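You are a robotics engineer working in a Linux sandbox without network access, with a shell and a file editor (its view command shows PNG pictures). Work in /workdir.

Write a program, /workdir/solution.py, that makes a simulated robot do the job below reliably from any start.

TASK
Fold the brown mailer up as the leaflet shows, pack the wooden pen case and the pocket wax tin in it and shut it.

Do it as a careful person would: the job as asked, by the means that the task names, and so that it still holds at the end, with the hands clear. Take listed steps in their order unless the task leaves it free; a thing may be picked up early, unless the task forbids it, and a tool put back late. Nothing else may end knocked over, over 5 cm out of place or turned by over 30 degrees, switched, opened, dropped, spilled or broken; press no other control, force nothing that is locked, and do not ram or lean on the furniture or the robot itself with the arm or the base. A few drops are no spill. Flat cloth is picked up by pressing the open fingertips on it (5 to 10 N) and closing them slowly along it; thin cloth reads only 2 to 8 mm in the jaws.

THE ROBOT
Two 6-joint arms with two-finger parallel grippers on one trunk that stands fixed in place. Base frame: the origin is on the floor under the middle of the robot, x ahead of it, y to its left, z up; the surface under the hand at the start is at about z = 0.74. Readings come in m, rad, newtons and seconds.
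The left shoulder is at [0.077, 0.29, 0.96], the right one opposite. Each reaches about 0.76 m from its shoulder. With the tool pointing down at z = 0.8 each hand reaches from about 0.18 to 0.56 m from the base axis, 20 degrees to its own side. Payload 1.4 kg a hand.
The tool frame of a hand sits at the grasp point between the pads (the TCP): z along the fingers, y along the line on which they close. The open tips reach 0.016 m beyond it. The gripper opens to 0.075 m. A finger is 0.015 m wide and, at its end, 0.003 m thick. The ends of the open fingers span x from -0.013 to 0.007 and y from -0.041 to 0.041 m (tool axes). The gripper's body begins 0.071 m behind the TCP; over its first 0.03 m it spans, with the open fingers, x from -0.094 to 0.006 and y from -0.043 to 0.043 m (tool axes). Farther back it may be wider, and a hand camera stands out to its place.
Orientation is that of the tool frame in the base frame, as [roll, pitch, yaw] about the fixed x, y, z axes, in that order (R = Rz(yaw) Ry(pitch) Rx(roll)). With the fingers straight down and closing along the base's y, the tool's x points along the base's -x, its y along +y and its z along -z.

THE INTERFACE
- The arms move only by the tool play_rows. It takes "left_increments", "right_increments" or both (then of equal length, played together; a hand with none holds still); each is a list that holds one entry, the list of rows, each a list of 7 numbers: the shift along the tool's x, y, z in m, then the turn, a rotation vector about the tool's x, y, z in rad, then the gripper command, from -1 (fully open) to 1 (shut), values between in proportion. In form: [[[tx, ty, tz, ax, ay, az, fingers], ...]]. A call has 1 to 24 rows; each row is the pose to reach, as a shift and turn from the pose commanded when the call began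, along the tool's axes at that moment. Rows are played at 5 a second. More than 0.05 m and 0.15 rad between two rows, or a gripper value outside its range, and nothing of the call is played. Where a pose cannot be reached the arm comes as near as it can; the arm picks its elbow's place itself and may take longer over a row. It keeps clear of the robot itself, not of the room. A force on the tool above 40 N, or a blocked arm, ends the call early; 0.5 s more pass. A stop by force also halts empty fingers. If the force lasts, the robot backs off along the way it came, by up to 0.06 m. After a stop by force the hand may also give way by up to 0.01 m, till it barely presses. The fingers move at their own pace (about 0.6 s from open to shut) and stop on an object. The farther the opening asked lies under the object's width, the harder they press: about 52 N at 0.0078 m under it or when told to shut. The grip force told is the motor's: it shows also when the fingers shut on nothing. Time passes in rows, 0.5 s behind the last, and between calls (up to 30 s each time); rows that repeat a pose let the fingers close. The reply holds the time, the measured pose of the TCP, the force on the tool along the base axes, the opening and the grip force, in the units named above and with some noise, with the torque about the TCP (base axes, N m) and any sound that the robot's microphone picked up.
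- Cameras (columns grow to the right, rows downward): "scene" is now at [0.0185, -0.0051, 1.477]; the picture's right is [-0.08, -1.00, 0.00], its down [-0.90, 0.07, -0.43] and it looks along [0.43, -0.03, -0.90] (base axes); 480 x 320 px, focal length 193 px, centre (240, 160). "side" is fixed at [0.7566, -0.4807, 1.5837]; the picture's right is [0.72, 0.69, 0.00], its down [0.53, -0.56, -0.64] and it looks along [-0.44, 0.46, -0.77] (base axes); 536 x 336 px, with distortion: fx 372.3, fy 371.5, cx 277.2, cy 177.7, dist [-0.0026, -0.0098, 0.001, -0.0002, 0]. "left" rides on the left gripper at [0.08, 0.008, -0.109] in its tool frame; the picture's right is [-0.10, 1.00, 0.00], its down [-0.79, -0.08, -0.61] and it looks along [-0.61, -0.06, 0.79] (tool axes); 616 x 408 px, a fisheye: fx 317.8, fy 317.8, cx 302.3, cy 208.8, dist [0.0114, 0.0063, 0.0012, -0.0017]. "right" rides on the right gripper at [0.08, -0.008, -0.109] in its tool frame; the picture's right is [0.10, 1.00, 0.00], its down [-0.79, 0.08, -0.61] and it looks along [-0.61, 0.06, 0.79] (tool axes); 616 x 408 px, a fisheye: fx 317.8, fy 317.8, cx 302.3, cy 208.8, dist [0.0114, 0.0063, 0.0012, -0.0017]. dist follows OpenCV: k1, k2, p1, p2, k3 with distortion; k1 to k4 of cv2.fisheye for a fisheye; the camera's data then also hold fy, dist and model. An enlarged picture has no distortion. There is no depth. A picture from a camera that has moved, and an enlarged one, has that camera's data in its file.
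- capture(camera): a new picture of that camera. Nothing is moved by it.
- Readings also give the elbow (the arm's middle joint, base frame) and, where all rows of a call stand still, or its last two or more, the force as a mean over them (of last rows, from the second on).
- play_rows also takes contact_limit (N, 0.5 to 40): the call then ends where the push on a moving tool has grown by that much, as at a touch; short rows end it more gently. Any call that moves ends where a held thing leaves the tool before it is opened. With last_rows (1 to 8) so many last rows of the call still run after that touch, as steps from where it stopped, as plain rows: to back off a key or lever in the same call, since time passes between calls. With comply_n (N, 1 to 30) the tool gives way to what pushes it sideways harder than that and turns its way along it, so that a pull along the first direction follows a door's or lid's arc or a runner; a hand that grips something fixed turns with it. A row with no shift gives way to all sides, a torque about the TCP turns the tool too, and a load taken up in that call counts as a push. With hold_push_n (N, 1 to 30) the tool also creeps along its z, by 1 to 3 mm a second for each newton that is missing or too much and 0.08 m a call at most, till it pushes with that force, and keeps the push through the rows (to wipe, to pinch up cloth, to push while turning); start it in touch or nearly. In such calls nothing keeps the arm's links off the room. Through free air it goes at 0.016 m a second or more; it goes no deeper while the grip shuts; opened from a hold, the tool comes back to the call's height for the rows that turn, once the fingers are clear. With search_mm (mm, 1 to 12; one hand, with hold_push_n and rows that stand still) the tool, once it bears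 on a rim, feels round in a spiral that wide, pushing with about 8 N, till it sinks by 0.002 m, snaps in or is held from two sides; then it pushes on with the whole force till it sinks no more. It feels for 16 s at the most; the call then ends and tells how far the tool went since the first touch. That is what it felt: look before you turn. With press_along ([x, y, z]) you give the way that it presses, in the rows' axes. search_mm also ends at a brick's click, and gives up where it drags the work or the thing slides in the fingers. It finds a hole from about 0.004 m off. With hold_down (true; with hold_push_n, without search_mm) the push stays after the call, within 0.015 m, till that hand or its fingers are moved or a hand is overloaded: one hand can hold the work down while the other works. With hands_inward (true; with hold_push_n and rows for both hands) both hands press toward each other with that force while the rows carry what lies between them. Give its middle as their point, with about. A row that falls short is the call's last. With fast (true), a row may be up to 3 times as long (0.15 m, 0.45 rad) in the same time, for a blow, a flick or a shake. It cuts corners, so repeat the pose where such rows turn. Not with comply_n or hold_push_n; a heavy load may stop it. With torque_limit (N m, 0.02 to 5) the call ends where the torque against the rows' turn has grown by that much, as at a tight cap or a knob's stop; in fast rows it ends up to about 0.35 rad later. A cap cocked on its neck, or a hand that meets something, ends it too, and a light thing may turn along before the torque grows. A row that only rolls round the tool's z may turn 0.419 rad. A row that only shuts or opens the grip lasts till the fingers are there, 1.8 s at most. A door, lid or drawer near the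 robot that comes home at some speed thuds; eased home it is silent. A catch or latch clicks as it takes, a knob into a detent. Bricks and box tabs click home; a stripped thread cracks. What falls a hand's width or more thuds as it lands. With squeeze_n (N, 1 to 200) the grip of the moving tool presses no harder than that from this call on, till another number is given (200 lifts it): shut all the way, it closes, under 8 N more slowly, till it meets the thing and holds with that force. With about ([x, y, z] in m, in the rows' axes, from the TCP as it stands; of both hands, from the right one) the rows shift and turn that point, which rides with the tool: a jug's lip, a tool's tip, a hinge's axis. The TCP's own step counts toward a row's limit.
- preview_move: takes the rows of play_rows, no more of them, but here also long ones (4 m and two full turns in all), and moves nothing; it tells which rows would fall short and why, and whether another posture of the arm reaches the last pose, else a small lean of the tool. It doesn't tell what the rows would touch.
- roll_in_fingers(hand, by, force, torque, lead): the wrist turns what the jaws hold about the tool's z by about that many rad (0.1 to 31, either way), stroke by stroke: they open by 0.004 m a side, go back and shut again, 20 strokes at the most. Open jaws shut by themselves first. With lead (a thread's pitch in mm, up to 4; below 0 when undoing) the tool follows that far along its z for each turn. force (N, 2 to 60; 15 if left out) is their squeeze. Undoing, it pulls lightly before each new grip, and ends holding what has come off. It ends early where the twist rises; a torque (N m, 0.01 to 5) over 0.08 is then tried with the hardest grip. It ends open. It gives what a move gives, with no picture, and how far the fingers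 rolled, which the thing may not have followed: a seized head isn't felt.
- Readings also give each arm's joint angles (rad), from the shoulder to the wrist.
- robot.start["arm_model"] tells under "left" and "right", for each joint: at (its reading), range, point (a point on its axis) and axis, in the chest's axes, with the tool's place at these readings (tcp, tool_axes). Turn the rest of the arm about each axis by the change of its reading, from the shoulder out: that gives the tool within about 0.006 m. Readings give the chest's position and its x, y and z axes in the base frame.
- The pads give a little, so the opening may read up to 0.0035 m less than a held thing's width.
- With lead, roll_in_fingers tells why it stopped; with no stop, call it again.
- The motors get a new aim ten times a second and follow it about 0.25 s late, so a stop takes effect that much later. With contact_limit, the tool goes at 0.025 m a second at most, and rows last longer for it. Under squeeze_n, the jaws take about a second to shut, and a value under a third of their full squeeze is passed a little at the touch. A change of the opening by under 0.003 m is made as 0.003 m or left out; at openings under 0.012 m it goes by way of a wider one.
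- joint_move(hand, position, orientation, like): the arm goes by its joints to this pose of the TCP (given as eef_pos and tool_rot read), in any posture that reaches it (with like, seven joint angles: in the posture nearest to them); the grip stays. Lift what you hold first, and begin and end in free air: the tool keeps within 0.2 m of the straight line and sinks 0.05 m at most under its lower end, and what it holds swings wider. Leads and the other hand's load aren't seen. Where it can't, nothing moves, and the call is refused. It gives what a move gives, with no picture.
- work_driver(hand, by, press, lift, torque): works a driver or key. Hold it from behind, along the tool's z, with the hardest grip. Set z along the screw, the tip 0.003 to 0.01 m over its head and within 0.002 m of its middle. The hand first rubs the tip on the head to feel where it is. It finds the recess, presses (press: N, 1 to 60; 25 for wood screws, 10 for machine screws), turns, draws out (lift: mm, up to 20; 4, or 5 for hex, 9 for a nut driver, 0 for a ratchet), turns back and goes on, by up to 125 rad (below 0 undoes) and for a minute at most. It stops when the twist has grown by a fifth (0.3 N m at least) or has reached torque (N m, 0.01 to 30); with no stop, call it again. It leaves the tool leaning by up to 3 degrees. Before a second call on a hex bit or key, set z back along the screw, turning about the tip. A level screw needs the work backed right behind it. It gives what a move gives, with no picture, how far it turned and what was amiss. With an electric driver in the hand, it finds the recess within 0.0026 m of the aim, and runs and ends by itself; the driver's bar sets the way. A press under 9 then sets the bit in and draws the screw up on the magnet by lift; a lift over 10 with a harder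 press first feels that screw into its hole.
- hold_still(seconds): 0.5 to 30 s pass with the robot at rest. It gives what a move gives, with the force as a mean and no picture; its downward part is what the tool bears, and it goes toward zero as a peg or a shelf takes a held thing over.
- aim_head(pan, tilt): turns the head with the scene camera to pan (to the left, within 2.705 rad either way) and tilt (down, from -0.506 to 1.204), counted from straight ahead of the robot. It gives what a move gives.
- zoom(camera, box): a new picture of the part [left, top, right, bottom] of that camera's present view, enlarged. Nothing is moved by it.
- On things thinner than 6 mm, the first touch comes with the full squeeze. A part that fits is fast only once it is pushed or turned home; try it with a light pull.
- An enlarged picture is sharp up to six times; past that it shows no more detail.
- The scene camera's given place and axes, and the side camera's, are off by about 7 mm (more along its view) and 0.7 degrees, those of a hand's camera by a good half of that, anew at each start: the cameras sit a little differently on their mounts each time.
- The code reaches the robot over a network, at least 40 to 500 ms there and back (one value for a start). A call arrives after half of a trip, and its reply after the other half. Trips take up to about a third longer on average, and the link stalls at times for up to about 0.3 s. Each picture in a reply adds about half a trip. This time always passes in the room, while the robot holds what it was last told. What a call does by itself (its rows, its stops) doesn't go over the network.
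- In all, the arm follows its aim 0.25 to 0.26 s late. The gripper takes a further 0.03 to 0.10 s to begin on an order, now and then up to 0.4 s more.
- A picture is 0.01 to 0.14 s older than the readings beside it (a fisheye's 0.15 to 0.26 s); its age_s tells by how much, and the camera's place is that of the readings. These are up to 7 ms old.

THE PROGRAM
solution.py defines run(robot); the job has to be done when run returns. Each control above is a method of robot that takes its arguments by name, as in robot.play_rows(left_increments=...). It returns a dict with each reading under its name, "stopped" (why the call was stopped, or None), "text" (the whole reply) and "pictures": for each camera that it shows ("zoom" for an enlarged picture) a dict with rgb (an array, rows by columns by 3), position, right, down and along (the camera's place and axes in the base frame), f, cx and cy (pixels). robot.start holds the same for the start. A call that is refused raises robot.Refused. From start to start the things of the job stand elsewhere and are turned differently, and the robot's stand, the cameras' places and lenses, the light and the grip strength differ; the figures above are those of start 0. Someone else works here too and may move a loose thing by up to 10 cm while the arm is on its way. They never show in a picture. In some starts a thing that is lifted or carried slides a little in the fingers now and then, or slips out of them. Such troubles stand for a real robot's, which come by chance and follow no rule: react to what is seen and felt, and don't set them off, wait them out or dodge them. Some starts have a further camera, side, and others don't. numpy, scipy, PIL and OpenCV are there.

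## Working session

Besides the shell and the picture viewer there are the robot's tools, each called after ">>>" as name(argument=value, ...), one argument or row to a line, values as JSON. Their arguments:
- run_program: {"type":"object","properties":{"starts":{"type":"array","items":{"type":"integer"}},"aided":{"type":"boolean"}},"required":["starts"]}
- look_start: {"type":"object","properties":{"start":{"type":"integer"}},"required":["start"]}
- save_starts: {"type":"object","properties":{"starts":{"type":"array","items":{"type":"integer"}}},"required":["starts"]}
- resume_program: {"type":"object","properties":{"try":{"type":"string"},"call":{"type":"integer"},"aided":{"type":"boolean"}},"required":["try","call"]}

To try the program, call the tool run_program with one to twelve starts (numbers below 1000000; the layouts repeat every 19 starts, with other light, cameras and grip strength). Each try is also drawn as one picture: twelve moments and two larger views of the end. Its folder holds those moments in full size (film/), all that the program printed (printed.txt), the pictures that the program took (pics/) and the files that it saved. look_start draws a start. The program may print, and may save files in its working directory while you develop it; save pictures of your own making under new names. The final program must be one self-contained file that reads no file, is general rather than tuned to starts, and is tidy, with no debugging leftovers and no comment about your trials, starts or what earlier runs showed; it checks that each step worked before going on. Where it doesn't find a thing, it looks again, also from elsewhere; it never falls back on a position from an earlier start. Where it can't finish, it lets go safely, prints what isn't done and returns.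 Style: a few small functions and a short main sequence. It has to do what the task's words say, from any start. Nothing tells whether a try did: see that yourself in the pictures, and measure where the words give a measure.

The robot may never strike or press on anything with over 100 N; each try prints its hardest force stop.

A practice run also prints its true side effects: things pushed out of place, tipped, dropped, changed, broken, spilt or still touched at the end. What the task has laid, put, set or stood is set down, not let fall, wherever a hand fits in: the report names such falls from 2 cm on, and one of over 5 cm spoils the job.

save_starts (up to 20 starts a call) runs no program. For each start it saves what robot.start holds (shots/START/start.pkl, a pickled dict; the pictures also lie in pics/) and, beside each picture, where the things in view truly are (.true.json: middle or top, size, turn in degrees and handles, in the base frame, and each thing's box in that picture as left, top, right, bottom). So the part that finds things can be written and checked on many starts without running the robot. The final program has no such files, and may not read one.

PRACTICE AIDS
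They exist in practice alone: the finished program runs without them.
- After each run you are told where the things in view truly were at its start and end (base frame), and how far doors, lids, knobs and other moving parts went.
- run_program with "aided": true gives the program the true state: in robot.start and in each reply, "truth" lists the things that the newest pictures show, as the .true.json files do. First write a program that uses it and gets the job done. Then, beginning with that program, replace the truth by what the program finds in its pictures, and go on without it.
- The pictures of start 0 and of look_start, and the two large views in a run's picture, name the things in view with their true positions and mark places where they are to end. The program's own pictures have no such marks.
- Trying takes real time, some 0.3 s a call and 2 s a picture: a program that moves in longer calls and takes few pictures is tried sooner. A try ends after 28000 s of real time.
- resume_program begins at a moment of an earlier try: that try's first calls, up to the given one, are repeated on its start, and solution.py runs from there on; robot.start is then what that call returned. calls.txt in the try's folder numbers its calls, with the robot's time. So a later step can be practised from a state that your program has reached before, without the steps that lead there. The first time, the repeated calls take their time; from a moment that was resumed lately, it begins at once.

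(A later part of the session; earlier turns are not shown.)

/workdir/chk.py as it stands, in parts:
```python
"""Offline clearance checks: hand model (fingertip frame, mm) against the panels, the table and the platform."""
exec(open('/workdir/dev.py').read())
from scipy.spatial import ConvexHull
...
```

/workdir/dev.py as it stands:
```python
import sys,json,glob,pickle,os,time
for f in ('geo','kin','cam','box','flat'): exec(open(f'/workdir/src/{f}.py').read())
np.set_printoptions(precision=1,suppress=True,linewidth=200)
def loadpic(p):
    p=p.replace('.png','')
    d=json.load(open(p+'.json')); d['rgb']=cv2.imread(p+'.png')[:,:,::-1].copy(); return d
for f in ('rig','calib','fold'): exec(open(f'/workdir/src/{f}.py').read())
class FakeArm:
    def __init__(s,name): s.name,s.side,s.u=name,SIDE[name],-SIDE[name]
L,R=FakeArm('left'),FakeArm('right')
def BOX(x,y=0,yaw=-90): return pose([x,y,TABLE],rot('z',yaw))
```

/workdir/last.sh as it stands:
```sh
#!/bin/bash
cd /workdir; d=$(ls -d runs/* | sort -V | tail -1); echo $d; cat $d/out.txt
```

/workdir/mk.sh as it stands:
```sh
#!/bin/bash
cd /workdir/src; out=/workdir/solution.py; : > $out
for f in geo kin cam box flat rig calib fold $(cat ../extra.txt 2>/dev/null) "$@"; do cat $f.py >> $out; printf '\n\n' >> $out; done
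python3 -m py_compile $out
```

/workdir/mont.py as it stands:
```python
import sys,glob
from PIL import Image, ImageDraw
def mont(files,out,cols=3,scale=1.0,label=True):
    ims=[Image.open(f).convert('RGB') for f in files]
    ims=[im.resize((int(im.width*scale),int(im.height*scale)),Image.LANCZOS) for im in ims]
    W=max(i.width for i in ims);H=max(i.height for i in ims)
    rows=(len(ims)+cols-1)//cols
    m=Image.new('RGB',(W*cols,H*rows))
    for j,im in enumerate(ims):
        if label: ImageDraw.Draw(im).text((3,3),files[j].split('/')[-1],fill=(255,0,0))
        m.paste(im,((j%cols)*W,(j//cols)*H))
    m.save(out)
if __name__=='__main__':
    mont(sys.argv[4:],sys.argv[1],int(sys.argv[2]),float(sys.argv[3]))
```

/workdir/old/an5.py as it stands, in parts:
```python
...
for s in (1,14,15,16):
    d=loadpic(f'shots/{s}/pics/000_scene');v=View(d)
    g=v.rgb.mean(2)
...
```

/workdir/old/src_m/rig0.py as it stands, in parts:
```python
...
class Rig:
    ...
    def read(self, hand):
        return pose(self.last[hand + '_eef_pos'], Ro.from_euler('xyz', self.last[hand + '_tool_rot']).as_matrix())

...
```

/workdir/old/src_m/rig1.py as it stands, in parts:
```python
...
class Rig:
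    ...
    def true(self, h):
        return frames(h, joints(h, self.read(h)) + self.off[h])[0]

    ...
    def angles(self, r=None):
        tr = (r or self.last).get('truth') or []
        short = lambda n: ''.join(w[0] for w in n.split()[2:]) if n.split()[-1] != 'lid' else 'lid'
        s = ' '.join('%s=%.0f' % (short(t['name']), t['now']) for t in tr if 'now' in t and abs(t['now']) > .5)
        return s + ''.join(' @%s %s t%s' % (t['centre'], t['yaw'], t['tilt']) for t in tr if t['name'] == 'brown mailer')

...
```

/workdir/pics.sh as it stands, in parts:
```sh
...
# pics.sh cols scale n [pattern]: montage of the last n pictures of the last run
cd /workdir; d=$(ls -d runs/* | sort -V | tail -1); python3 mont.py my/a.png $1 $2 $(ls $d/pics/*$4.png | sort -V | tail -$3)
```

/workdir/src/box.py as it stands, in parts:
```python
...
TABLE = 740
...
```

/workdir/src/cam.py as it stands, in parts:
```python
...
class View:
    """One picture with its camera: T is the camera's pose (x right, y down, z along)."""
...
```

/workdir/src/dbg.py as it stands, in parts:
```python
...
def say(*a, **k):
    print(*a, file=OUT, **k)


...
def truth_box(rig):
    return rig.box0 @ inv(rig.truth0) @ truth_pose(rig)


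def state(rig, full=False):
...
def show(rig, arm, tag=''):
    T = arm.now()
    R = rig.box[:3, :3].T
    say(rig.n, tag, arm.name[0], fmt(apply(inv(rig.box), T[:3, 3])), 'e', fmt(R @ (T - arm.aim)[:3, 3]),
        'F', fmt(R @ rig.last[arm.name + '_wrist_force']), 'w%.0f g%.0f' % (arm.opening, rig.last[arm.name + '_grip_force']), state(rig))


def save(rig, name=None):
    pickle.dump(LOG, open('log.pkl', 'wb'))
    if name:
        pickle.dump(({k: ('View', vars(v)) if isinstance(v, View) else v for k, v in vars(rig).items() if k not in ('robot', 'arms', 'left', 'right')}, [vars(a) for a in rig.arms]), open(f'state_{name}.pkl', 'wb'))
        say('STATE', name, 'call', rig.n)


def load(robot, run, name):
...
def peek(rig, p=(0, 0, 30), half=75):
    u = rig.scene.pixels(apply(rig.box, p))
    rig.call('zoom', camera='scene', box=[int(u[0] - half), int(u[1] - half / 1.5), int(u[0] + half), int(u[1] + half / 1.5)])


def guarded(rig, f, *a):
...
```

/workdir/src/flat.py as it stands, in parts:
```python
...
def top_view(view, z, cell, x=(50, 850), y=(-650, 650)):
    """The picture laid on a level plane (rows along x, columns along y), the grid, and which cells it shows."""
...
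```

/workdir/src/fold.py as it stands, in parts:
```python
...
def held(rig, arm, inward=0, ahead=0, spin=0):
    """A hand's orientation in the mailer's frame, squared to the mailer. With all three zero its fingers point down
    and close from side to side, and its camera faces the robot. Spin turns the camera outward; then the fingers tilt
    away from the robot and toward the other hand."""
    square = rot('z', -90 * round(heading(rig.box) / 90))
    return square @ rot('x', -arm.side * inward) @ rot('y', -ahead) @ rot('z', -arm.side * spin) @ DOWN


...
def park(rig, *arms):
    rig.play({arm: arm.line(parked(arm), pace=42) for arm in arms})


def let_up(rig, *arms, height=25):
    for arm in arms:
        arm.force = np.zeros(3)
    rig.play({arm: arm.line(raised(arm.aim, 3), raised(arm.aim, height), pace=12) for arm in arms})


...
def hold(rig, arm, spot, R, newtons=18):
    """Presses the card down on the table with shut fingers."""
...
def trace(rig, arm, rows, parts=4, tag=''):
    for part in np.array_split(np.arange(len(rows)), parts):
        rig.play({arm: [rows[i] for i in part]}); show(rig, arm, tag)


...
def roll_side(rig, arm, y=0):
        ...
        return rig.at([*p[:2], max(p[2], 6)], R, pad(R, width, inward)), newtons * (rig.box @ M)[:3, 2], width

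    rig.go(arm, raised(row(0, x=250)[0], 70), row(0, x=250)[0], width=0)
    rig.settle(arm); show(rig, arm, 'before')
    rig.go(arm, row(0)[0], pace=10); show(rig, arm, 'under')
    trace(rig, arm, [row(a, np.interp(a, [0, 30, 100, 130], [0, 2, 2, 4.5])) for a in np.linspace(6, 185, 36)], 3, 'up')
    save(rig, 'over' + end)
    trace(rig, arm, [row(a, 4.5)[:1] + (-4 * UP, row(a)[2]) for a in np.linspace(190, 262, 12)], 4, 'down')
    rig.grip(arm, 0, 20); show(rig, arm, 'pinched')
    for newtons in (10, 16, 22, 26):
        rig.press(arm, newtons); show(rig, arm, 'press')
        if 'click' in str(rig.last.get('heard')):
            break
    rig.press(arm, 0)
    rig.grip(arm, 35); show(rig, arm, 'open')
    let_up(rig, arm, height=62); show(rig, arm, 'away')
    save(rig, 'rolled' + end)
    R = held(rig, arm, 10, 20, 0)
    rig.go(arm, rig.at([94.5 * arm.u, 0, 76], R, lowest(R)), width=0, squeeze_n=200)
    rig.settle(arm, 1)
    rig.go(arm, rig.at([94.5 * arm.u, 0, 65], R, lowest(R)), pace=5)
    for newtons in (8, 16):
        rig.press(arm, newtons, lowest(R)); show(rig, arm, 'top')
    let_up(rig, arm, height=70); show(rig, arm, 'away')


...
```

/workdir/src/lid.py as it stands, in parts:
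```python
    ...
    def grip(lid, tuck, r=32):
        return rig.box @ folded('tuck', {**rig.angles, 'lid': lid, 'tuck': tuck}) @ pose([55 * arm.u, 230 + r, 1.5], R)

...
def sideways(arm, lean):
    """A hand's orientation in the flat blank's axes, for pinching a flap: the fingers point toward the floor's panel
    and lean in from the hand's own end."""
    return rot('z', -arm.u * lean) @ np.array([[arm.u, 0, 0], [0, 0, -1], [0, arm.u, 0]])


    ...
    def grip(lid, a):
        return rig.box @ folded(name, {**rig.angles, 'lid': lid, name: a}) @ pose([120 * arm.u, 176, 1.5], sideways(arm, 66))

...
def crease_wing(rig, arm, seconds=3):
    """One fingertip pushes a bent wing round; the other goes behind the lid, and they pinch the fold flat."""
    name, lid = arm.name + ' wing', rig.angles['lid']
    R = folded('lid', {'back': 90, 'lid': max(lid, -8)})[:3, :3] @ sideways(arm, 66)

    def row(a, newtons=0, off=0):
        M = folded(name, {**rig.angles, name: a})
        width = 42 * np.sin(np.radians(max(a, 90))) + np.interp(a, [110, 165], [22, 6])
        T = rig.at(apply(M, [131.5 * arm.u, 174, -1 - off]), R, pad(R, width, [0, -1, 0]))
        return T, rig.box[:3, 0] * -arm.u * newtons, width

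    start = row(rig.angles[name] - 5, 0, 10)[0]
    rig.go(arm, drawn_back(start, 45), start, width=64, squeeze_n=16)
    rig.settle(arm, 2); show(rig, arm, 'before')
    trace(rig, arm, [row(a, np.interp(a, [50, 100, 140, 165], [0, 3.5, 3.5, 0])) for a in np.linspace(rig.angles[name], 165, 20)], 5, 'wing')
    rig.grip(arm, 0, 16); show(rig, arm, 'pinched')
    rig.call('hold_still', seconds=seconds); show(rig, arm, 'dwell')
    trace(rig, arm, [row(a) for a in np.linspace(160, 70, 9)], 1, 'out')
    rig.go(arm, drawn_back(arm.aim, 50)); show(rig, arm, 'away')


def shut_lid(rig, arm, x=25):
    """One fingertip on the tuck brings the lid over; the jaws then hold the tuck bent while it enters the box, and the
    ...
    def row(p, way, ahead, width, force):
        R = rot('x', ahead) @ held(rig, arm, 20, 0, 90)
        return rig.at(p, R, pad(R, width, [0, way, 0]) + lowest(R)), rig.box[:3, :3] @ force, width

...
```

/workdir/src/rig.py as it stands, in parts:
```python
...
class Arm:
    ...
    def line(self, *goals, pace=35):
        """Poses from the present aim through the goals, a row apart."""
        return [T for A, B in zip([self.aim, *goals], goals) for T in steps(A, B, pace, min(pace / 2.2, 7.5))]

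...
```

>>> resume_program(
  try="runs/054_start1",
  call=441,
  aided=true,
)

```text
start 1: the program ran to its end; ended at 928 s after 61 calls; force stops 0; side effects: none; picture: runs/058_start1/film.png
truly, at the start (base frame, m): brown mailer middle [0.46, -0.001, 0.741], turned -90.0 degrees; wooden pen case middle [0.541, -0.45, 0.749], turned -139.0 degrees; brown mailer inside top [0.464, -0.001, 0.743], turned -90.0 degrees; pocket wax tin middle [0.59, 0.239, 0.749], turned 50.0 degrees; brown mailer left inner wall middle [0.46, 0.197, 0.741], turned to 0.0 degrees (shut 90.0, open 0.0); brown mailer left wall top middle [0.46, 0.164, 0.741], turned to 0.0 degrees (shut 90.0, open 0.0); brown mailer left front ear middle [0.373, 0.121, 0.741], turned to -0.0 degrees (shut 90.0, open 0.0); brown mailer right inner wall middle [0.46, -0.2, 0.741], turned to 0.0 degrees (shut 90.0, open 0.0); brown mailer left outer wall middle [0.46, 0.13, 0.741], turned to -0.0 degrees (shut 90.0, open 0.0)
truly, at the end (base frame, m): brown mailer middle [0.325, -0.007, 0.741], turned -93.0 degrees; wooden pen case middle [0.362, -0.011, 0.752], turned -93.0 degrees; brown mailer inside top [0.329, -0.007, 0.743], turned -93.0 degrees; pocket wax tin middle [0.319, 0.018, 0.752], turned 54.0 degrees; brown mailer right lid wing middle [0.35, -0.105, 0.857], turned to 72.3 degrees (shut 90.0, open 0.0); brown mailer right wall top middle [0.32, -0.105, 0.802], turned to 93.7 degrees (shut 90.0, open 0.0); brown mailer right outer wall middle [0.32, -0.108, 0.772], turned to 89.6 degrees (shut 90.0, open 0.0); brown mailer right inner wall middle [0.32, -0.101, 0.772], turned to 85.6 degrees (shut 90.0, open 0.0); brown mailer right back ear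 middle [0.352, -0.106, 0.77], turned to 89.5 degrees (shut 90.0, open 0.0); brown mailer left lid wing middle [0.358, 0.081, 0.857], turned to 89.6 degrees (shut 90.0, open 0.0); brown mailer left wall top middle [0.329, 0.091, 0.802], turned to 92.0 degrees (shut 90.0, open 0.0); brown mailer left outer wall middle [0.329, 0.094, 0.772], turned to 89.6 degrees (shut 90.0, open 0.0); brown mailer left inner wall middle [0.329, 0.087, 0.772], turned to 87.4 degrees (shut 90.0, open 0.0); brown mailer tuck flap middle [0.344, -0.008, 0.912], turned to 88.8 degrees (shut 90.0, open 0.0); brown mailer lid middle [0.376, -0.009, 0.858], turned to 3.6 degrees (shut 90.0, open 0.0); brown mailer front wall middle [0.267, -0.004, 0.772], turned to 89.8 degrees (shut 90.0, open 0.0)
truly, parts that move: brown mailer left inner wall turns from 90 (shut) to 0 (open) degrees: 0 at the start, 0 to 87.4 on the way, 87.4 at the end; brown mailer left wall top turns from 90 (shut) to 0 (open) degrees: 0 at the start, 0 to 92.1 on the way, 92 at the end; brown mailer left front ear turns from 90 (shut) to 0 (open) degrees: -0 at the start, -0 to -0 on the way, -0 at the end; brown mailer right inner wall turns from 90 (shut) to 0 (open) degrees: 0 at the start, 0 to 95.2 on the way, 85.6 at the end; brown mailer left outer wall turns from 90 (shut) to 0 (open) degrees: -0 at the start, -0 to 89.6 on the way, 89.6 at the end; brown mailer right wall top turns from 90 (shut) to 0 (open) degrees: 84.1 at the start, 84.1 to 95.1 on the way, 93.7 at the end; brown mailer left lid wing turns from 90 (shut) to 0 (open) degrees: 89.7 at the start, 89.6 to 89.7 on the way, 89.6 at the end; brown mailer right lid wing turns from 90 (shut) to 0 (open) degrees: -1.3 at the start, -1.3 to 161.2 on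 the way, 72.3 at the end
```

```bash
cd /workdir; ./last.sh | cut -c1-200
```

```text
runs/058_start1
447 hold l -28,-15,23 e 2,-3,-1 F -4,-1,24 w0 g43  box+0,+0,-0
450 before r 164,77,137 e -1,0,1 F -1,-1,-3 w60 g0  box+0,+0,-0
452 pinched r 115,73,118 e -5,-9,3 F 4,0,6 w2 g34 lid=-10 rw=11 box+0,+4,+2
453 turn r 114,50,122 e 0,-1,-1 F 2,4,-2 w2 g34 back=91 rw=37 box+2,+1,+1
454 turn r 100,46,126 e 1,-1,0 F 0,1,-5 w2 g35 lid=-16 rw=72 box+2,+1,+1
455 turn r 86,46,126 e 2,1,0 F 5,-3,1 w2 g34 back=90 rw=100 box+2,+1,-0
456 dwell r 86,46,126 e 2,0,0 F 4,-3,-1 w2 g34  box+2,+1,-0
457 back r 108,50,124 e 3,1,-1 F 0,-1,2 w2 g34 rw=59 box+2,+1,-0
458 open r 107,50,125 e 1,1,0 F 1,-1,2 w40 g0 rw=56 box+2,+1,-0
459 away r 129,17,165 e -3,4,8 F -2,3,0 w40 g0  box+2,+1,-0
ri=95 li=87 rfe~90 rt=84 lt=92 lfe~90 ro=90 lo=90 rbe~90 lbe=90 front=90 back=90 lid=-16 lw=90 rw=56 tuck~64 box+0,+0,-0
464 before r 125,83,122 e -1,3,3 F -1,-7,0 w64 g0  box+0,+0,-0
465 wing r 102,66,123 e -1,0,0 F 2,4,-1 w64 g0 rw=77 box+0,+0,-0
466 wing r 81,61,127 e -6,-3,3 F 3,7,-2 w64 g0 lid=-18 rw=103 box+0,+0,-0
467 wing r 65,55,122 e -6,-9,-1 F 3,7,0 w56 g1 rw=112 box+0,+0,+1
468 wing r 51,54,119 e -7,-11,-3 F 2,3,0 w39 g2 lid=-13 rw=137 box+0,+0,+1
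469 wing r 52,63,117 e 3,-5,-2 F 3,-7,0 w34 g10 lid=-16 rw=146 box+0,+0,+1
470 pinched r 52,64,117 e 3,-4,-2 F 3,-7,1 w34 g10  box+0,+0,+1
471 dwell r 54,74,118 e 5,6,-1 F 4,-2,1 w23 g6 lid=-18 rw=161 tuck=48 box+0,+0,+1
472 out r 106,66,123 e 0,-1,1 F -3,-7,0 w63 g0 lid=-24 rw=69 box+0,+0,+1
473 away r 155,73,144 e 3,4,1 F -3,-7,0 w63 g0 lid=-22 rw=71 box+0,+0,+1
ri=95 li=87 rfe~90 rt=84 lt=92 lfe~90 ro=90 lo=90 rbe=90 lbe=90 front=90 back~90 lid~-22 lw=90 rw=71 tuck=56 box+0,+0,-0
STATE wings call 477
481 over r 19,116,230 e 0,1,2 F 0,1,3 w70 g0 tuck=62 box+0,+0,-0
483 over r 19,87,199 e 1,2,-4 F -4,10,4 w70 g0 lid=-11 tuck=75 box+0,+0,-0
484 over r 19,54,180 e 1,1,-2 F 0,-1,4 w70 g0 lid=4 tuck=87 box+0,+0,-0
485 over r 20,24,152 e 2,-3,-4 F -3,6,5 w64 g1 lid=18 tuck=108 box+0,+0,-0
486 over r 25,19,127 e 6,10,-4 F -3,5,4 w50 g2 lid=12 tuck=125 box+1,+1,-0
487 bent r 24,-6,121 e 5,2,-3 F -2,5,2 w38 g2 back=91 tuck=140 box-0,-29,-2
488 STOPPED stopped in row 3 (right hand): the held thing left the tool; the commanded pose is now the measured one
490 bent r 21,-13,114 e 3,4,1 F -3,5,2 w37 g3 lid=18 box-1,-33,-1
491 bent r 21,-11,111 e 2,13,12 F 0,4,4 w38 g3 ri=85 rt=95 lid=23 rw=73 tuck=147 box-1,-33,-1
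492 bent r 16,-4,114 e -2,25,29 F 2,3,11 w38 g7 tuck=160 box-6,-37,-1
493 open r 12,-20,100 e -6,17,15 F 2,0,3 w51 g3 tuck=117 box-6,-39,-1
494 open r 15,-34,95 e -4,15,4 F 2,-2,5 w70 g1 lid=9 tuck=93 box-6,-51,-0
495 down r 12,-31,93 e -6,22,16 F 1,1,14 w70 g1 lid=17 box-6,-51,-0 tilt5
496 down r 12,-22,90 e -7,34,29 F 3,0,19 w70 g2 lid=24 tuck=95 box-5,-50,-0 tilt11
497 home r 12,-21,89 e -6,34,28 F 3,-2,21 w70 g2 tuck=97 box-5,-50,-0 tilt11
498 home r 15,-24,84 e -4,31,22 F 4,-1,25 w70 g3 tuck=105 box-5,-50,-0 tilt11
500 away r 22,-49,133 e 4,7,2 F 1,1,-4 w70 g0 lid=7 tuck=89 box-3,-62,-2
ri=86 li=87 rfe~90 rt=94 lt=92 lfe~90 ro=90 lo=90 rbe=90 lbe=90 front~90 back~91 lid=4 lw=90 rw=72 tuck=89 box+0,+0,+0
ri=86 li=87 rfe~90 rt=94 lt=92 lfe~90 ro=90 lo=90 rbe=90 lbe=90 front~90 back~91 lid=4 lw=90 rw=72 tuck=89 box+0,+0,+0
STATE end call 502
```

```bash
cd /workdir; python3 - <<'E'
s=open('src/lid.py').read()
s=s.replace("trace(rig, arm, [row(a) for a in np.linspace(160, 70, 9)], 1, 'out')","trace(rig, arm, [row(a) for a in np.linspace(160, 70, 12)], 6, 'out')")
s=s.replace("max(lid, -8)})[:3, :3] @ sideways(arm, 66)","max(lid, -8)})[:3, :3] @ sideways(arm, 76)")
s=s.replace("[131.5 * arm.u, 174, -1 - off]","[128 * arm.u, 168, -1 - off]").replace("42 * np.sin","39 * np.sin")
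s=s.replace("[0, 3.5, 3.5, 0]","[0, 2.5, 2, 0]").replace("rig.grip(arm, 0, 16); show(rig, arm, 'pinched')","rig.grip(arm, 0, 20); show(rig, arm, 'pinched')").replace("squeeze_n=16","squeeze_n=20")
open('src/lid.py','w').write(s)
E
cat > src/e10.py <<'E'
def look(rig):
    peek(rig, (0, 40, 100), 70); rig.box = truth_box(rig); rig.angles.update(rig.tr); say(state(rig, True))


def main(rig):
    L, R = rig.arms
    rig.box = truth_box(rig); rig.angles.update(rig.tr)
    hold(rig, L, (-35, -12, 21), held(rig, L, 25, 15, 90))
    crease_wing(rig, R, 5)
    park(rig, R)
    let_up(rig, L, height=70); park(rig, L)
    look(rig)
    save(rig, 'wings')
    if rig.angles['right wing'] > 86:
        shut_lid(rig, R)
        park(rig, R)
        look(rig)


def run(robot):
    guarded(load(robot, 58, 'wings'), main)
E
./mk.sh dbg e10
```

```text
(no output)
```

>>> resume_program(
  try="runs/058_start1",
  call=477,
  aided=true,
)

```text
start 1: the program ran to its end; ended at 977 s after 52 calls; force stops 0; side effects: none; picture: runs/059_start1/film.png
truly, at the start (base frame, m): brown mailer middle [0.46, -0.001, 0.741], turned -90.0 degrees; wooden pen case middle [0.541, -0.45, 0.749], turned -139.0 degrees; brown mailer inside top [0.464, -0.001, 0.743], turned -90.0 degrees; pocket wax tin middle [0.59, 0.239, 0.749], turned 50.0 degrees; brown mailer left inner wall middle [0.46, 0.197, 0.741], turned to 0.0 degrees (shut 90.0, open 0.0); brown mailer left wall top middle [0.46, 0.164, 0.741], turned to 0.0 degrees (shut 90.0, open 0.0); brown mailer left front ear middle [0.373, 0.121, 0.741], turned to -0.0 degrees (shut 90.0, open 0.0); brown mailer right inner wall middle [0.46, -0.2, 0.741], turned to 0.0 degrees (shut 90.0, open 0.0);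 brown mailer left outer wall middle [0.46, 0.13, 0.741], turned to -0.0 degrees (shut 90.0, open 0.0)
truly, at the end (base frame, m): brown mailer middle [0.395, 0.003, 0.741], turned -86.0 degrees; wooden pen case middle [0.433, 0.003, 0.752], turned -86.0 degrees; brown mailer inside top [0.399, 0.003, 0.743], turned -86.0 degrees; pocket wax tin middle [0.388, 0.024, 0.752], turned 60.0 degrees; brown mailer right wall top middle [0.402, -0.095, 0.803], turned to 84.1 degrees (shut 90.0, open 0.0); brown mailer left wall top middle [0.388, 0.1, 0.802], turned to 92.0 degrees (shut 90.0, open 0.0); brown mailer left outer wall middle [0.388, 0.103, 0.772], turned to 89.6 degrees (shut 90.0, open 0.0); brown mailer right outer wall middle [0.402, -0.098, 0.772], turned to 89.6 degrees (shut 90.0, open 0.0); brown mailer right inner wall middle [0.402, -0.091, 0.773], turned to 95.2 degrees (shut 90.0, open 0.0); brown mailer left inner wall middle [0.389, 0.096, 0.772], turned to 87.3 degrees (shut 90.0, open 0.0); brown mailer left lid wing middle [0.39, 0.092, 0.778], turned to 89.6 degrees (shut 90.0, open 0.0); brown mailer right lid wing middle [0.402, -0.082, 0.778], turned to 102.3 degrees (shut 90.0, open 0.0); brown mailer right back ear middle [0.433, -0.093, 0.77], turned to 89.5 degrees (shut 90.0, open 0.0); brown mailer front wall middle [0.337, -0.001, 0.772], turned to 89.3 degrees (shut 90.0, open 0.0); brown mailer tuck flap middle [0.34, -0.001, 0.771], turned to 88.3 degrees (shut 90.0, open 0.0); brown mailer lid middle [0.396, 0.003, 0.8], turned to 91.3 degrees (shut 90.0, open 0.0)
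truly, parts that move: brown mailer left inner wall turns from 90 (shut) to 0 (open) degrees: 0 at the start, 0 to 87.3 on the way, 87.3 at the end; brown mailer left wall top turns from 90 (shut) to 0 (open) degrees: 0 at the start, 0 to 92.1 on the way, 92 at the end; brown mailer left front ear turns from 90 (shut) to 0 (open) degrees: -0 at the start, -0 to -0 on the way, -0 at the end; brown mailer right inner wall turns from 90 (shut) to 0 (open) degrees: 0 at the start, 0 to 95.2 on the way, 95.2 at the end; brown mailer left outer wall turns from 90 (shut) to 0 (open) degrees: -0 at the start, -0 to 89.6 on the way, 89.6 at the end; brown mailer right wall top turns from 90 (shut) to 0 (open) degrees: 84.1 at the start, 84.1 to 84.1 on the way, 84.1 at the end; brown mailer left lid wing turns from 90 (shut) to 0 (open) degrees: 89.7 at the start, 89.6 to 89.7 on the way, 89.6 at the end; brown mailer right lid wing turns from 90 (shut) to 0 (open) degrees: -1.3 at the start, -1.3 to 172 on the way, 102.3 at the end
```

```bash
cd /workdir; ./last.sh | cut -c1-200
```

```text
runs/059_start1
483 hold l -31,-12,23 e -2,0,-1 F -2,-2,23 w0 g42  box+0,+0,-0
486 before r 117,80,118 e 1,1,1 F 0,-1,-3 w63 g0  box+0,+1,-0
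487 wing r 90,72,122 e -4,0,3 F 4,8,-3 w60 g0 rw=92 box+0,+1,-0
488 wing r 76,70,123 e -5,-1,3 F 4,6,-2 w60 g1 lid=-20 rw=112 box+0,+1,-0
489 wing r 65,69,121 e -4,-1,2 F 3,7,-2 w48 g0 rw=128 box+0,+1,-0
490 wing r 58,70,119 e -1,-1,3 F 4,7,-2 w33 g0 rw=145 box+0,+1,-0
491 wing r 56,73,116 e 3,0,4 F 3,-1,4 w15 g1 lid=-17 rw=169 box+0,+1,-0
492 pinched r 56,69,117 e 3,-5,4 F 3,-3,5 w7 g24 lid=-11 rw=172 box+0,+1,-0
493 dwell r 56,68,117 e 3,-5,4 F 3,-3,4 w7 g24  box+0,+1,-0
494 out r 58,71,116 e 2,-1,1 F -2,-3,-2 w28 g1 lid=-17 rw=152 box+0,+1,-0
495 out r 62,71,120 e -1,0,3 F -2,-4,0 w42 g0 lid=-20 rw=136 box+0,+1,-0
496 out r 72,70,121 e -1,-1,2 F -3,-8,1 w53 g0 rw=121 box+0,+1,-0
497 out r 83,72,122 e 0,1,2 F -3,-8,1 w60 g0 rw=106 box+0,+1,-0
498 out r 94,74,122 e 0,2,3 F -4,-8,1 w60 g0 rw=103 box+0,+1,-0
499 out r 105,77,121 e 0,2,2 F -3,-6,1 w60 g0  box+0,+1,-0
500 away r 156,82,132 e 2,6,1 F -3,-8,1 w60 g0  box+0,+1,-0
ri=95 li=87 rfe~90 rt=84 lt=92 lfe~90 ro=90 lo=90 rbe=90 lbe=90 front=90 back~89 lid~-20 lw=90 rw=102 tuck=56 box+0,+0,-0
STATE wings call 504
508 over r 21,112,228 e 2,1,0 F 5,-10,-5 w70 g0 tuck=60 box+0,+0,-0
510 over r 20,84,198 e 1,1,-4 F -4,9,2 w70 g0 lid=-10 tuck=77 box+0,+0,-0
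511 over r 20,53,179 e 1,1,-2 F 0,-1,4 w70 g0 back=91 lid=4 tuck=88 box+0,+0,-0
512 over r 21,21,149 e 3,-7,-7 F -3,5,4 w64 g1 lid=21 tuck=106 box+0,+0,-0
513 over r 25,8,129 e 7,-2,-2 F -3,5,6 w51 g5 lid=24 tuck=116 box+1,+4,+1
514 bent r 25,-11,121 e 6,-4,-3 F -2,4,2 w39 g10 lid=40 box+1,+3,+1
515 STOPPED stopped in row 3 (right hand): the held thing left the tool; the commanded pose is now the measured one
517 bent r 24,-19,109 e 6,-3,-3 F -2,5,2 w37 g6 lid=50 box+1,+4,+1
518 bent r 25,-26,96 e 6,-3,-4 F -2,3,2 w37 g5 lid=60 box+1,+4,+1
519 bent r 25,-31,80 e 6,-3,-6 F 1,-1,5 w37 g3 lid=70 tuck=114 box+0,+5,+1
520 open r 18,-29,84 e -1,7,-1 F 3,-2,1 w50 g2 lid=65 tuck=104 box-1,+7,+1
521 open r 15,-39,88 e -4,10,-3 F 3,-3,2 w71 g1  box-1,+4,-0
522 down r 14,-48,73 e -5,4,-5 F 0,1,4 w70 g0 lid=78 tuck=99 box-1,+2,-0
523 down r 14,-50,57 e -5,5,-4 F 0,3,4 w70 g1 lid=91 tuck=89 box-1,+2,-0
524 home r 14,-51,56 e -4,4,-6 F -1,3,9 w71 g1  box-1,+2,-0
525 home r 14,-52,55 e -4,3,-7 F 1,1,15 w70 g1  box-1,+2,-0
527 away r 19,-52,133 e 1,3,2 F 0,1,-2 w70 g0  box-1,+2,-0
ri=95 li=87 rfe~90 rt=84 lt=92 lfe~90 ro=90 lo=90 rbe=90 lbe=90 front=89 back~91 lid~91 lw=90 rw=102 tuck=88 box+0,+0,-0
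ri=95 li=87 rfe~90 rt=84 lt=92 lfe~90 ro=90 lo=90 rbe=90 lbe=90 front=89 back~91 lid~91 lw=90 rw=102 tuck=88 box+0,+0,-0
STATE end call 529
```

View /workdir/runs/059_start1/film.png

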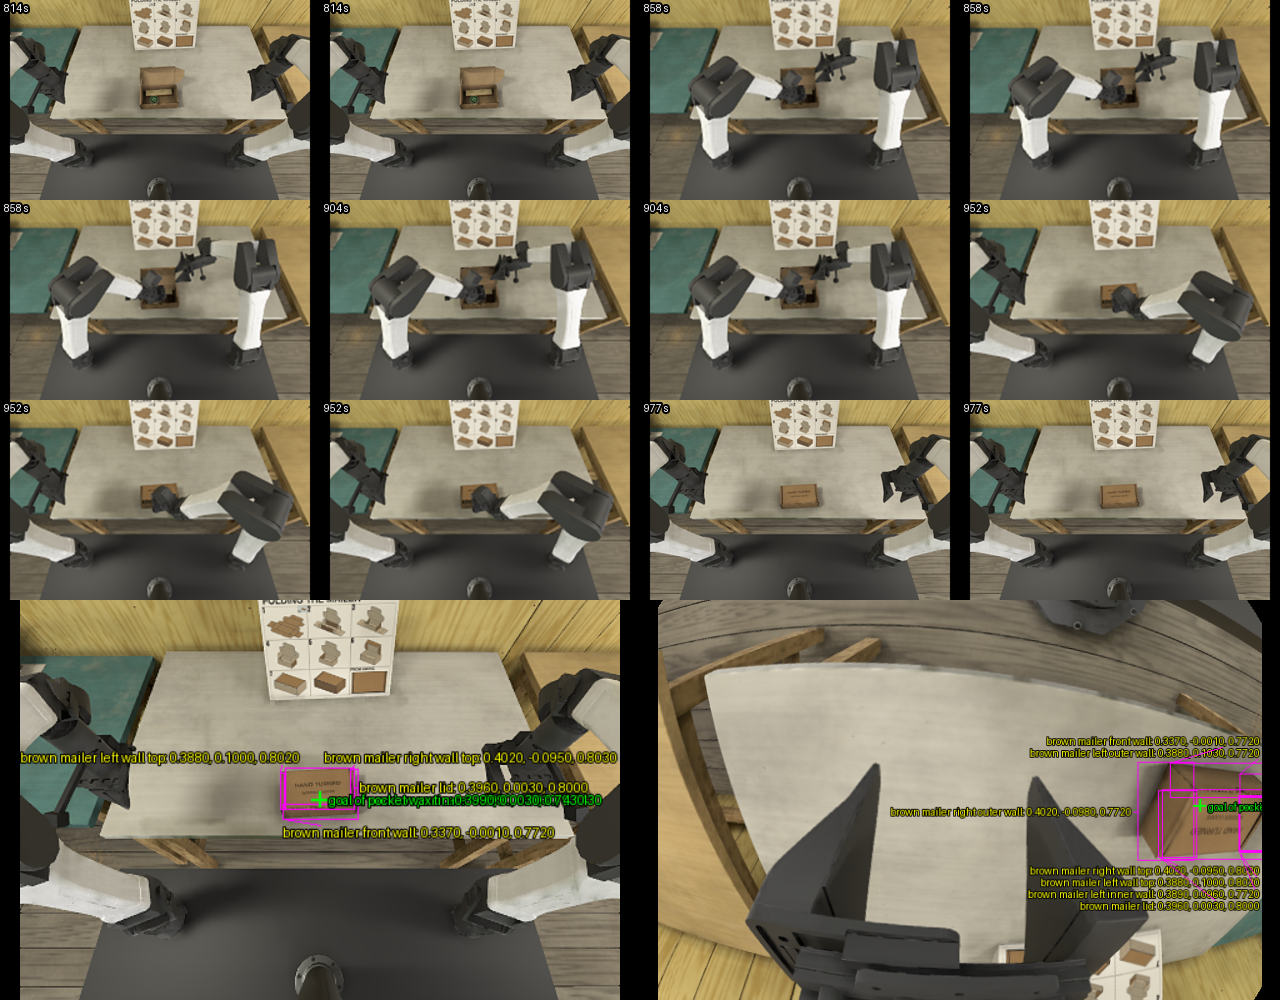

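```bash
cd /workdir
cp src/lid.py old/lid_b.py; cp src/fold.py old/fold_v2b.py; cat src/e5.py src/e8.py src/e9.py; python3 - <<'E'
import json
for t in json.load(open('/workdir/shots/1/pics/000_scene.true.json')) if 1 else []:
    print(str(t)[:300])
E
```

```text
def begin(rig):
    park(rig, *rig.arms)
    rig.call('aim_head', pan=0, tilt=1.1)
    rig.scene = View(rig.call('capture', camera='scene')['pictures']['scene'])
    rig.box, score = find_blank(rig.scene)
    surveys = []
    for arm in rig.arms:
        surveys.append(survey(rig, arm))
        park(rig, arm)
    calibrate(rig, surveys)
    rig.scene.T = rig.box @ fit_rim(rig.scene, inv(find_blank(rig.scene)[0]) @ rig.scene.T, (3, 3), slide, 3)[0]
    if rig.things: rig.box0, rig.truth0 = rig.box, truth_pose(rig)
    for arm in rig.arms: say(arm.zero * 1000, arm.mount[:3, 3])
    save(rig, 'cal')


def main(rig):
    begin(rig)
    L, R = rig.arms
    drag(rig, pose([410, 0, TABLE], rot('z', -90)), {'left': (-130, 0), 'right': (130, 0)})
    park(rig, R)
    rig.go(L, rig.at([-110, 60, 110], held(L, 10, 10)), width=75)
    say(refind_flat(rig, L), state(rig))
    save(rig, 'placed')
    pry(rig, L, (-88, 85), 72, held(L, 0, 15), 42)
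    hand_view(rig, L); say(state(rig))
    save(rig, 'pried')


def run(robot):
    guarded(Rig(robot), main)
def main(rig):
    b, a = rig.arms
    goal = pose([380, -70, TABLE])
    for k in range(5):
        rig.box = truth_box(rig); d = inv(goal) @ rig.box
        say('ROUND', d[:2, 3], heading(d))
        if abs(heading(d)) < 5 and np.linalg.norm(d[:2, 3]) < 20: break
        drag(rig, goal)
    park(rig, a, b); peek(rig, half=110)
    rig.box = truth_box(rig)
    save(rig, 'R')
    pry(rig, b, 'tuck', (20, 287), held(rig, b, 0, 25))
    park(rig, b)
    pry(rig, a, 'front', (30, -119), held(rig, a, 0, 25))
    rig.go(a, raised(parked(a), 0))
    rig.box = truth_box(rig)
    hold(rig, b, (-10, 35), held(rig, b, 45, 5))
    save(rig, 'held')
    crease_front(rig, a, 30)
    save(rig, 'front')
    crease_back(rig, b, -20)
    let_up(rig, a, height=10)
    rig.go(a, pose([0, -100, 80]) @ a.aim, pace=15)
    park(rig, a, b); peek(rig, half=110); say(state(rig))


def run(robot):
    guarded(load(robot, 16, 'cal'), main)
def main(rig):
    b, a = rig.arms
    crease_front(rig, a, 25)
    let_up(rig, b, height=90); park(rig, b)
    rig.box = truth_box(rig)
    hold(rig, a, (35, -12), held(rig, a, 30, 5), 20)
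    save(rig, 'front')
    crease_back(rig, b, -20)
    let_up(rig, a, height=10)
    rig.go(a, drawn_back(a.aim, 90), pace=25)
    park(rig, a, b); peek(rig, half=80); say(state(rig))
    rig.box = truth_box(rig)
    save(rig, 'back')
    goal = pose([390, 0, TABLE], rot('z', -90))
    for k in range(3):
        carry(rig, goal); peek(rig, half=80)
        rig.box = truth_box(rig); d = inv(goal) @ rig.box
        say('ROUND', d[:2, 3], heading(d))
        if abs(heading(d)) < 5 and np.linalg.norm(d[:2, 3]) < 15: break


def run(robot):
    guarded(load(robot, 30, 'held'), main)
time_s
things
```

```bash
cd /workdir; cat > t6.py <<'E'
exec(open('/workdir/dev.py').read())
ims=[]
for s in range(19):
    v=View(loadpic(f'shots/{s}/pics/000_scene'))
    rgb,P,seen=top_view(v,TABLE,4,x=(50,850),y=(-700,700))
    im=np.ascontiguousarray(rgb[::-1,::-1,::-1]).astype(np.uint8)
    px=lambda x,y:(int((700-y)/4),int((850-x)/4))
    cv2.circle(im,px(380,0),int(290/4),(0,0,255),1)
    for y in (-400,400): cv2.line(im,px(200,y),px(600,y),(255,0,0),1)
    for x in (200,600): cv2.line(im,px(x,-400),px(x,400),(255,0,0),1)
    cv2.putText(im,str(s),(5,15),0,0.5,(0,255,255),2)
    ims.append(im)
    th=json.load(open(f'shots/{s}/pics/000_scene.true.json'))['things']
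    print(s,[(t['name'][-6:],[int(c*1000) for c in t['centre'][:2]],int(t['yaw'])) for t in th if 'centre' in t and 'now' not in t and 'inside' not in t['name']])
ims.append(ims[0]*0)
cv2.imwrite('my/a.png',np.vstack([np.hstack(ims[i:i+4]) for i in range(0,20,4)]))
E
python3 t6.py
```

```text
0 [('mailer', [368, -59], 118), ('n case', [342, -305], 48), ('ax tin', [373, 333], -54)]
1 [('mailer', [460, -1], -90), ('n case', [541, -450], -139), ('ax tin', [590, 239], 50)]
2 [('mailer', [320, -12], -112), ('n case', [464, -359], -121), ('ax tin', [360, 274], -146)]
3 [('mailer', [280, 19], -116), ('n case', [442, -284], 14), ('ax tin', [260, 337], -70)]
4 [('mailer', [319, -26], -118), ('n case', [489, -323], 89), ('ax tin', [215, 151], 122)]
5 [('mailer', [304, 71], -81), ('n case', [396, -252], 43), ('ax tin', [427, 306], -113)]
6 [('mailer', [279, 38], -79), ('n case', [428, -215], 75), ('ax tin', [400, 462], -120)]
7 [('mailer', [389, 54], -110), ('n case', [513, -333], 112), ('ax tin', [412, 376], 33)]
8 [('mailer', [314, -37], -119), ('n case', [581, -398], -3), ('ax tin', [303, 249], -26)]
9 [('mailer', [466, 34], -60), ('n case', [515, -293], 63), ('ax tin', [484, 287], -41)]
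10 [('mailer', [330, -75], -65), ('n case', [548, -292], 152), ('ax tin', [385, 184], 154)]
11 [('mailer', [319, -72], -118), ('n case', [482, -352], 95), ('ax tin', [524, 225], -117)]
12 [('mailer', [409, -20], -69), ('n case', [356, -307], -23), ('ax tin', [475, 335], 130)]
13 [('mailer', [351, -37], -113), ('n case', [497, -336], -144), ('ax tin', [355, 334], 133)]
14 [('mailer', [415, 169], -99), ('n case', [546, -199], 156), ('ax tin', [476, 464], 130)]
15 [('mailer', [350, 56], -104), ('n case', [527, -205], 79), ('ax tin', [469, 436], -19)]
16 [('mailer', [491, -49], 88), ('n case', [369, -378], 63), ('ax tin', [549, 339], 68)]
17 [('mailer', [389, 115], -136), ('n case', [376, -150], 111), ('ax tin', [313, 411], 109)]
18 [('mailer', [333, 7], -122), ('n case', [516, -309], 93), ('ax tin', [429, 295], -140)]
```

View /workdir/my/a.png

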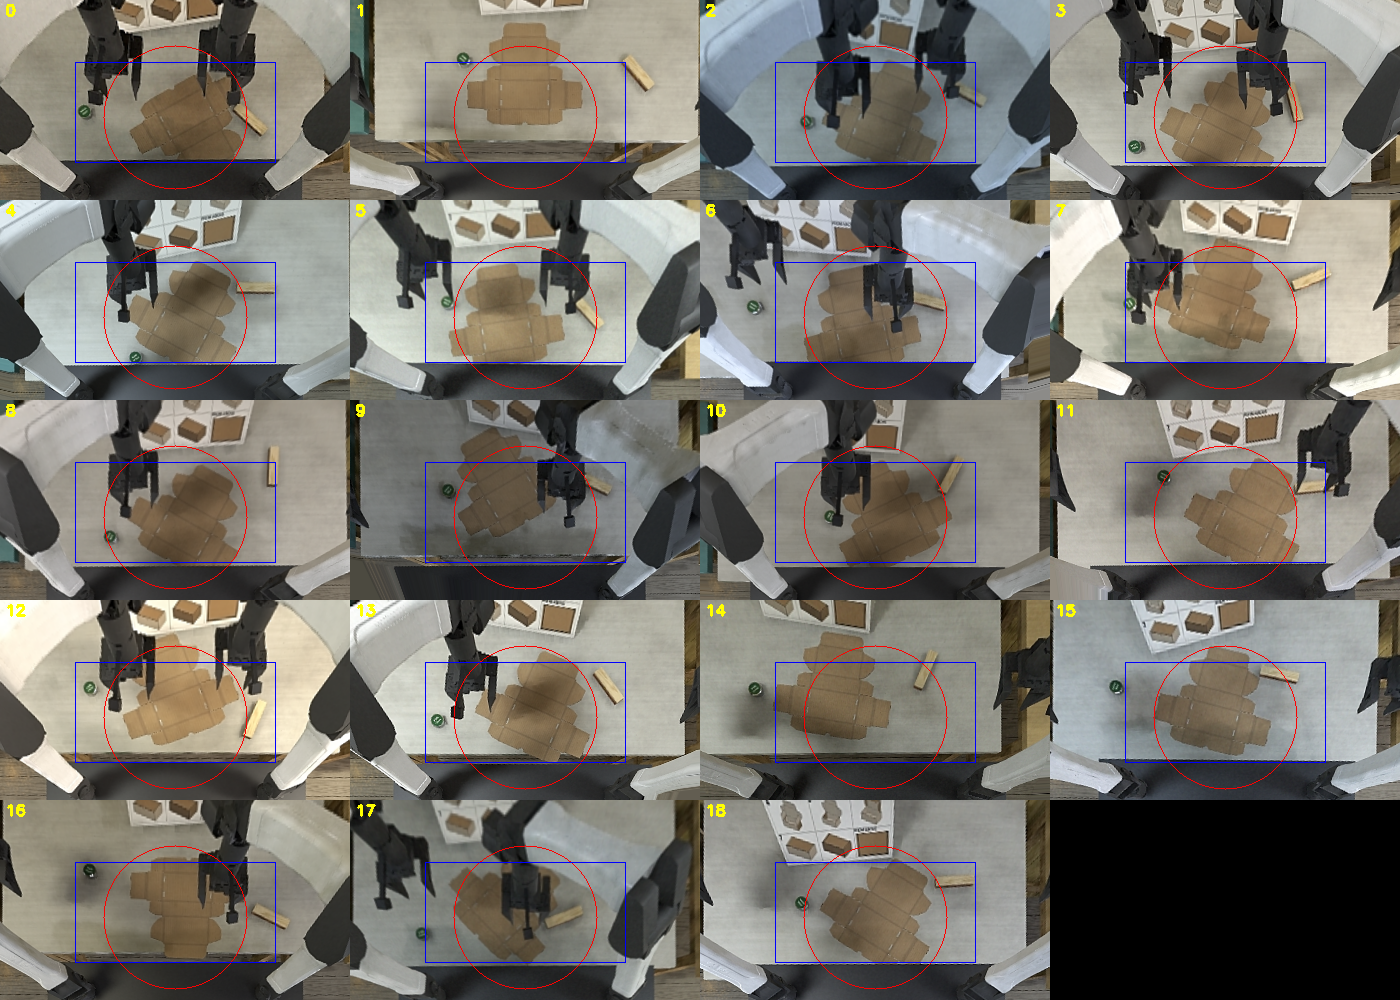

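```bash
cd /workdir; ls runs/0{32,36,39,43,45,51,53,54,58,59}*/pics/*zoom.png | tr '\n' ' '; python3 mont.py my/a.png 3 1 $(ls runs/032*/pics/*zoom.png | tail -1) $(ls runs/039*/pics/*zoom.png | head -1) $(ls runs/043*/pics/*zoom.png | tail -1) $(ls runs/051*/pics/*zoom.png | tail -1) $(ls runs/059*/pics/*zoom.png | tail -2); python3 -c "
import cv2;print(cv2.imread('my/a.png').shape)"; cat $(ls runs/059*/pics/*zoom.json | tail -1)
```

```text
runs/032_start1/pics/168_zoom.png runs/032_start1/pics/180_zoom.png runs/032_start1/pics/191_zoom.png runs/036_start1/pics/193_zoom.png runs/036_start1/pics/259_zoom.png runs/039_start1/pics/259_zoom.png runs/039_start1/pics/272_zoom.png runs/043_start1/pics/334_zoom.png runs/045_start1/pics/399_zoom.png runs/051_start1/pics/403_zoom.png runs/053_start1/pics/405_zoom.png runs/053_start1/pics/457_zoom.png runs/054_start1/pics/458_zoom.png runs/054_start1/pics/459_zoom.png runs/054_start1/pics/486_zoom.png runs/054_start1/pics/511_zoom.png runs/058_start1/pics/514_zoom.png runs/058_start1/pics/533_zoom.png runs/058_start1/pics/551_zoom.png runs/058_start1/pics/577_zoom.png runs/059_start1/pics/552_zoom.png runs/059_start1/pics/580_zoom.png runs/059_start1/pics/606_zoom.png (640, 1440, 3)
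{"position": [0.0207, -0.0001, 1.4788], "right": [-0.0021, -1.0, 0.0], "down": [-0.8916, 0.0019, -0.4529], "along": [0.4529, -0.001, -0.8916], "f": 786.2, "cx": 250.3, "cy": 250.9, "age_s": 0.052}
```

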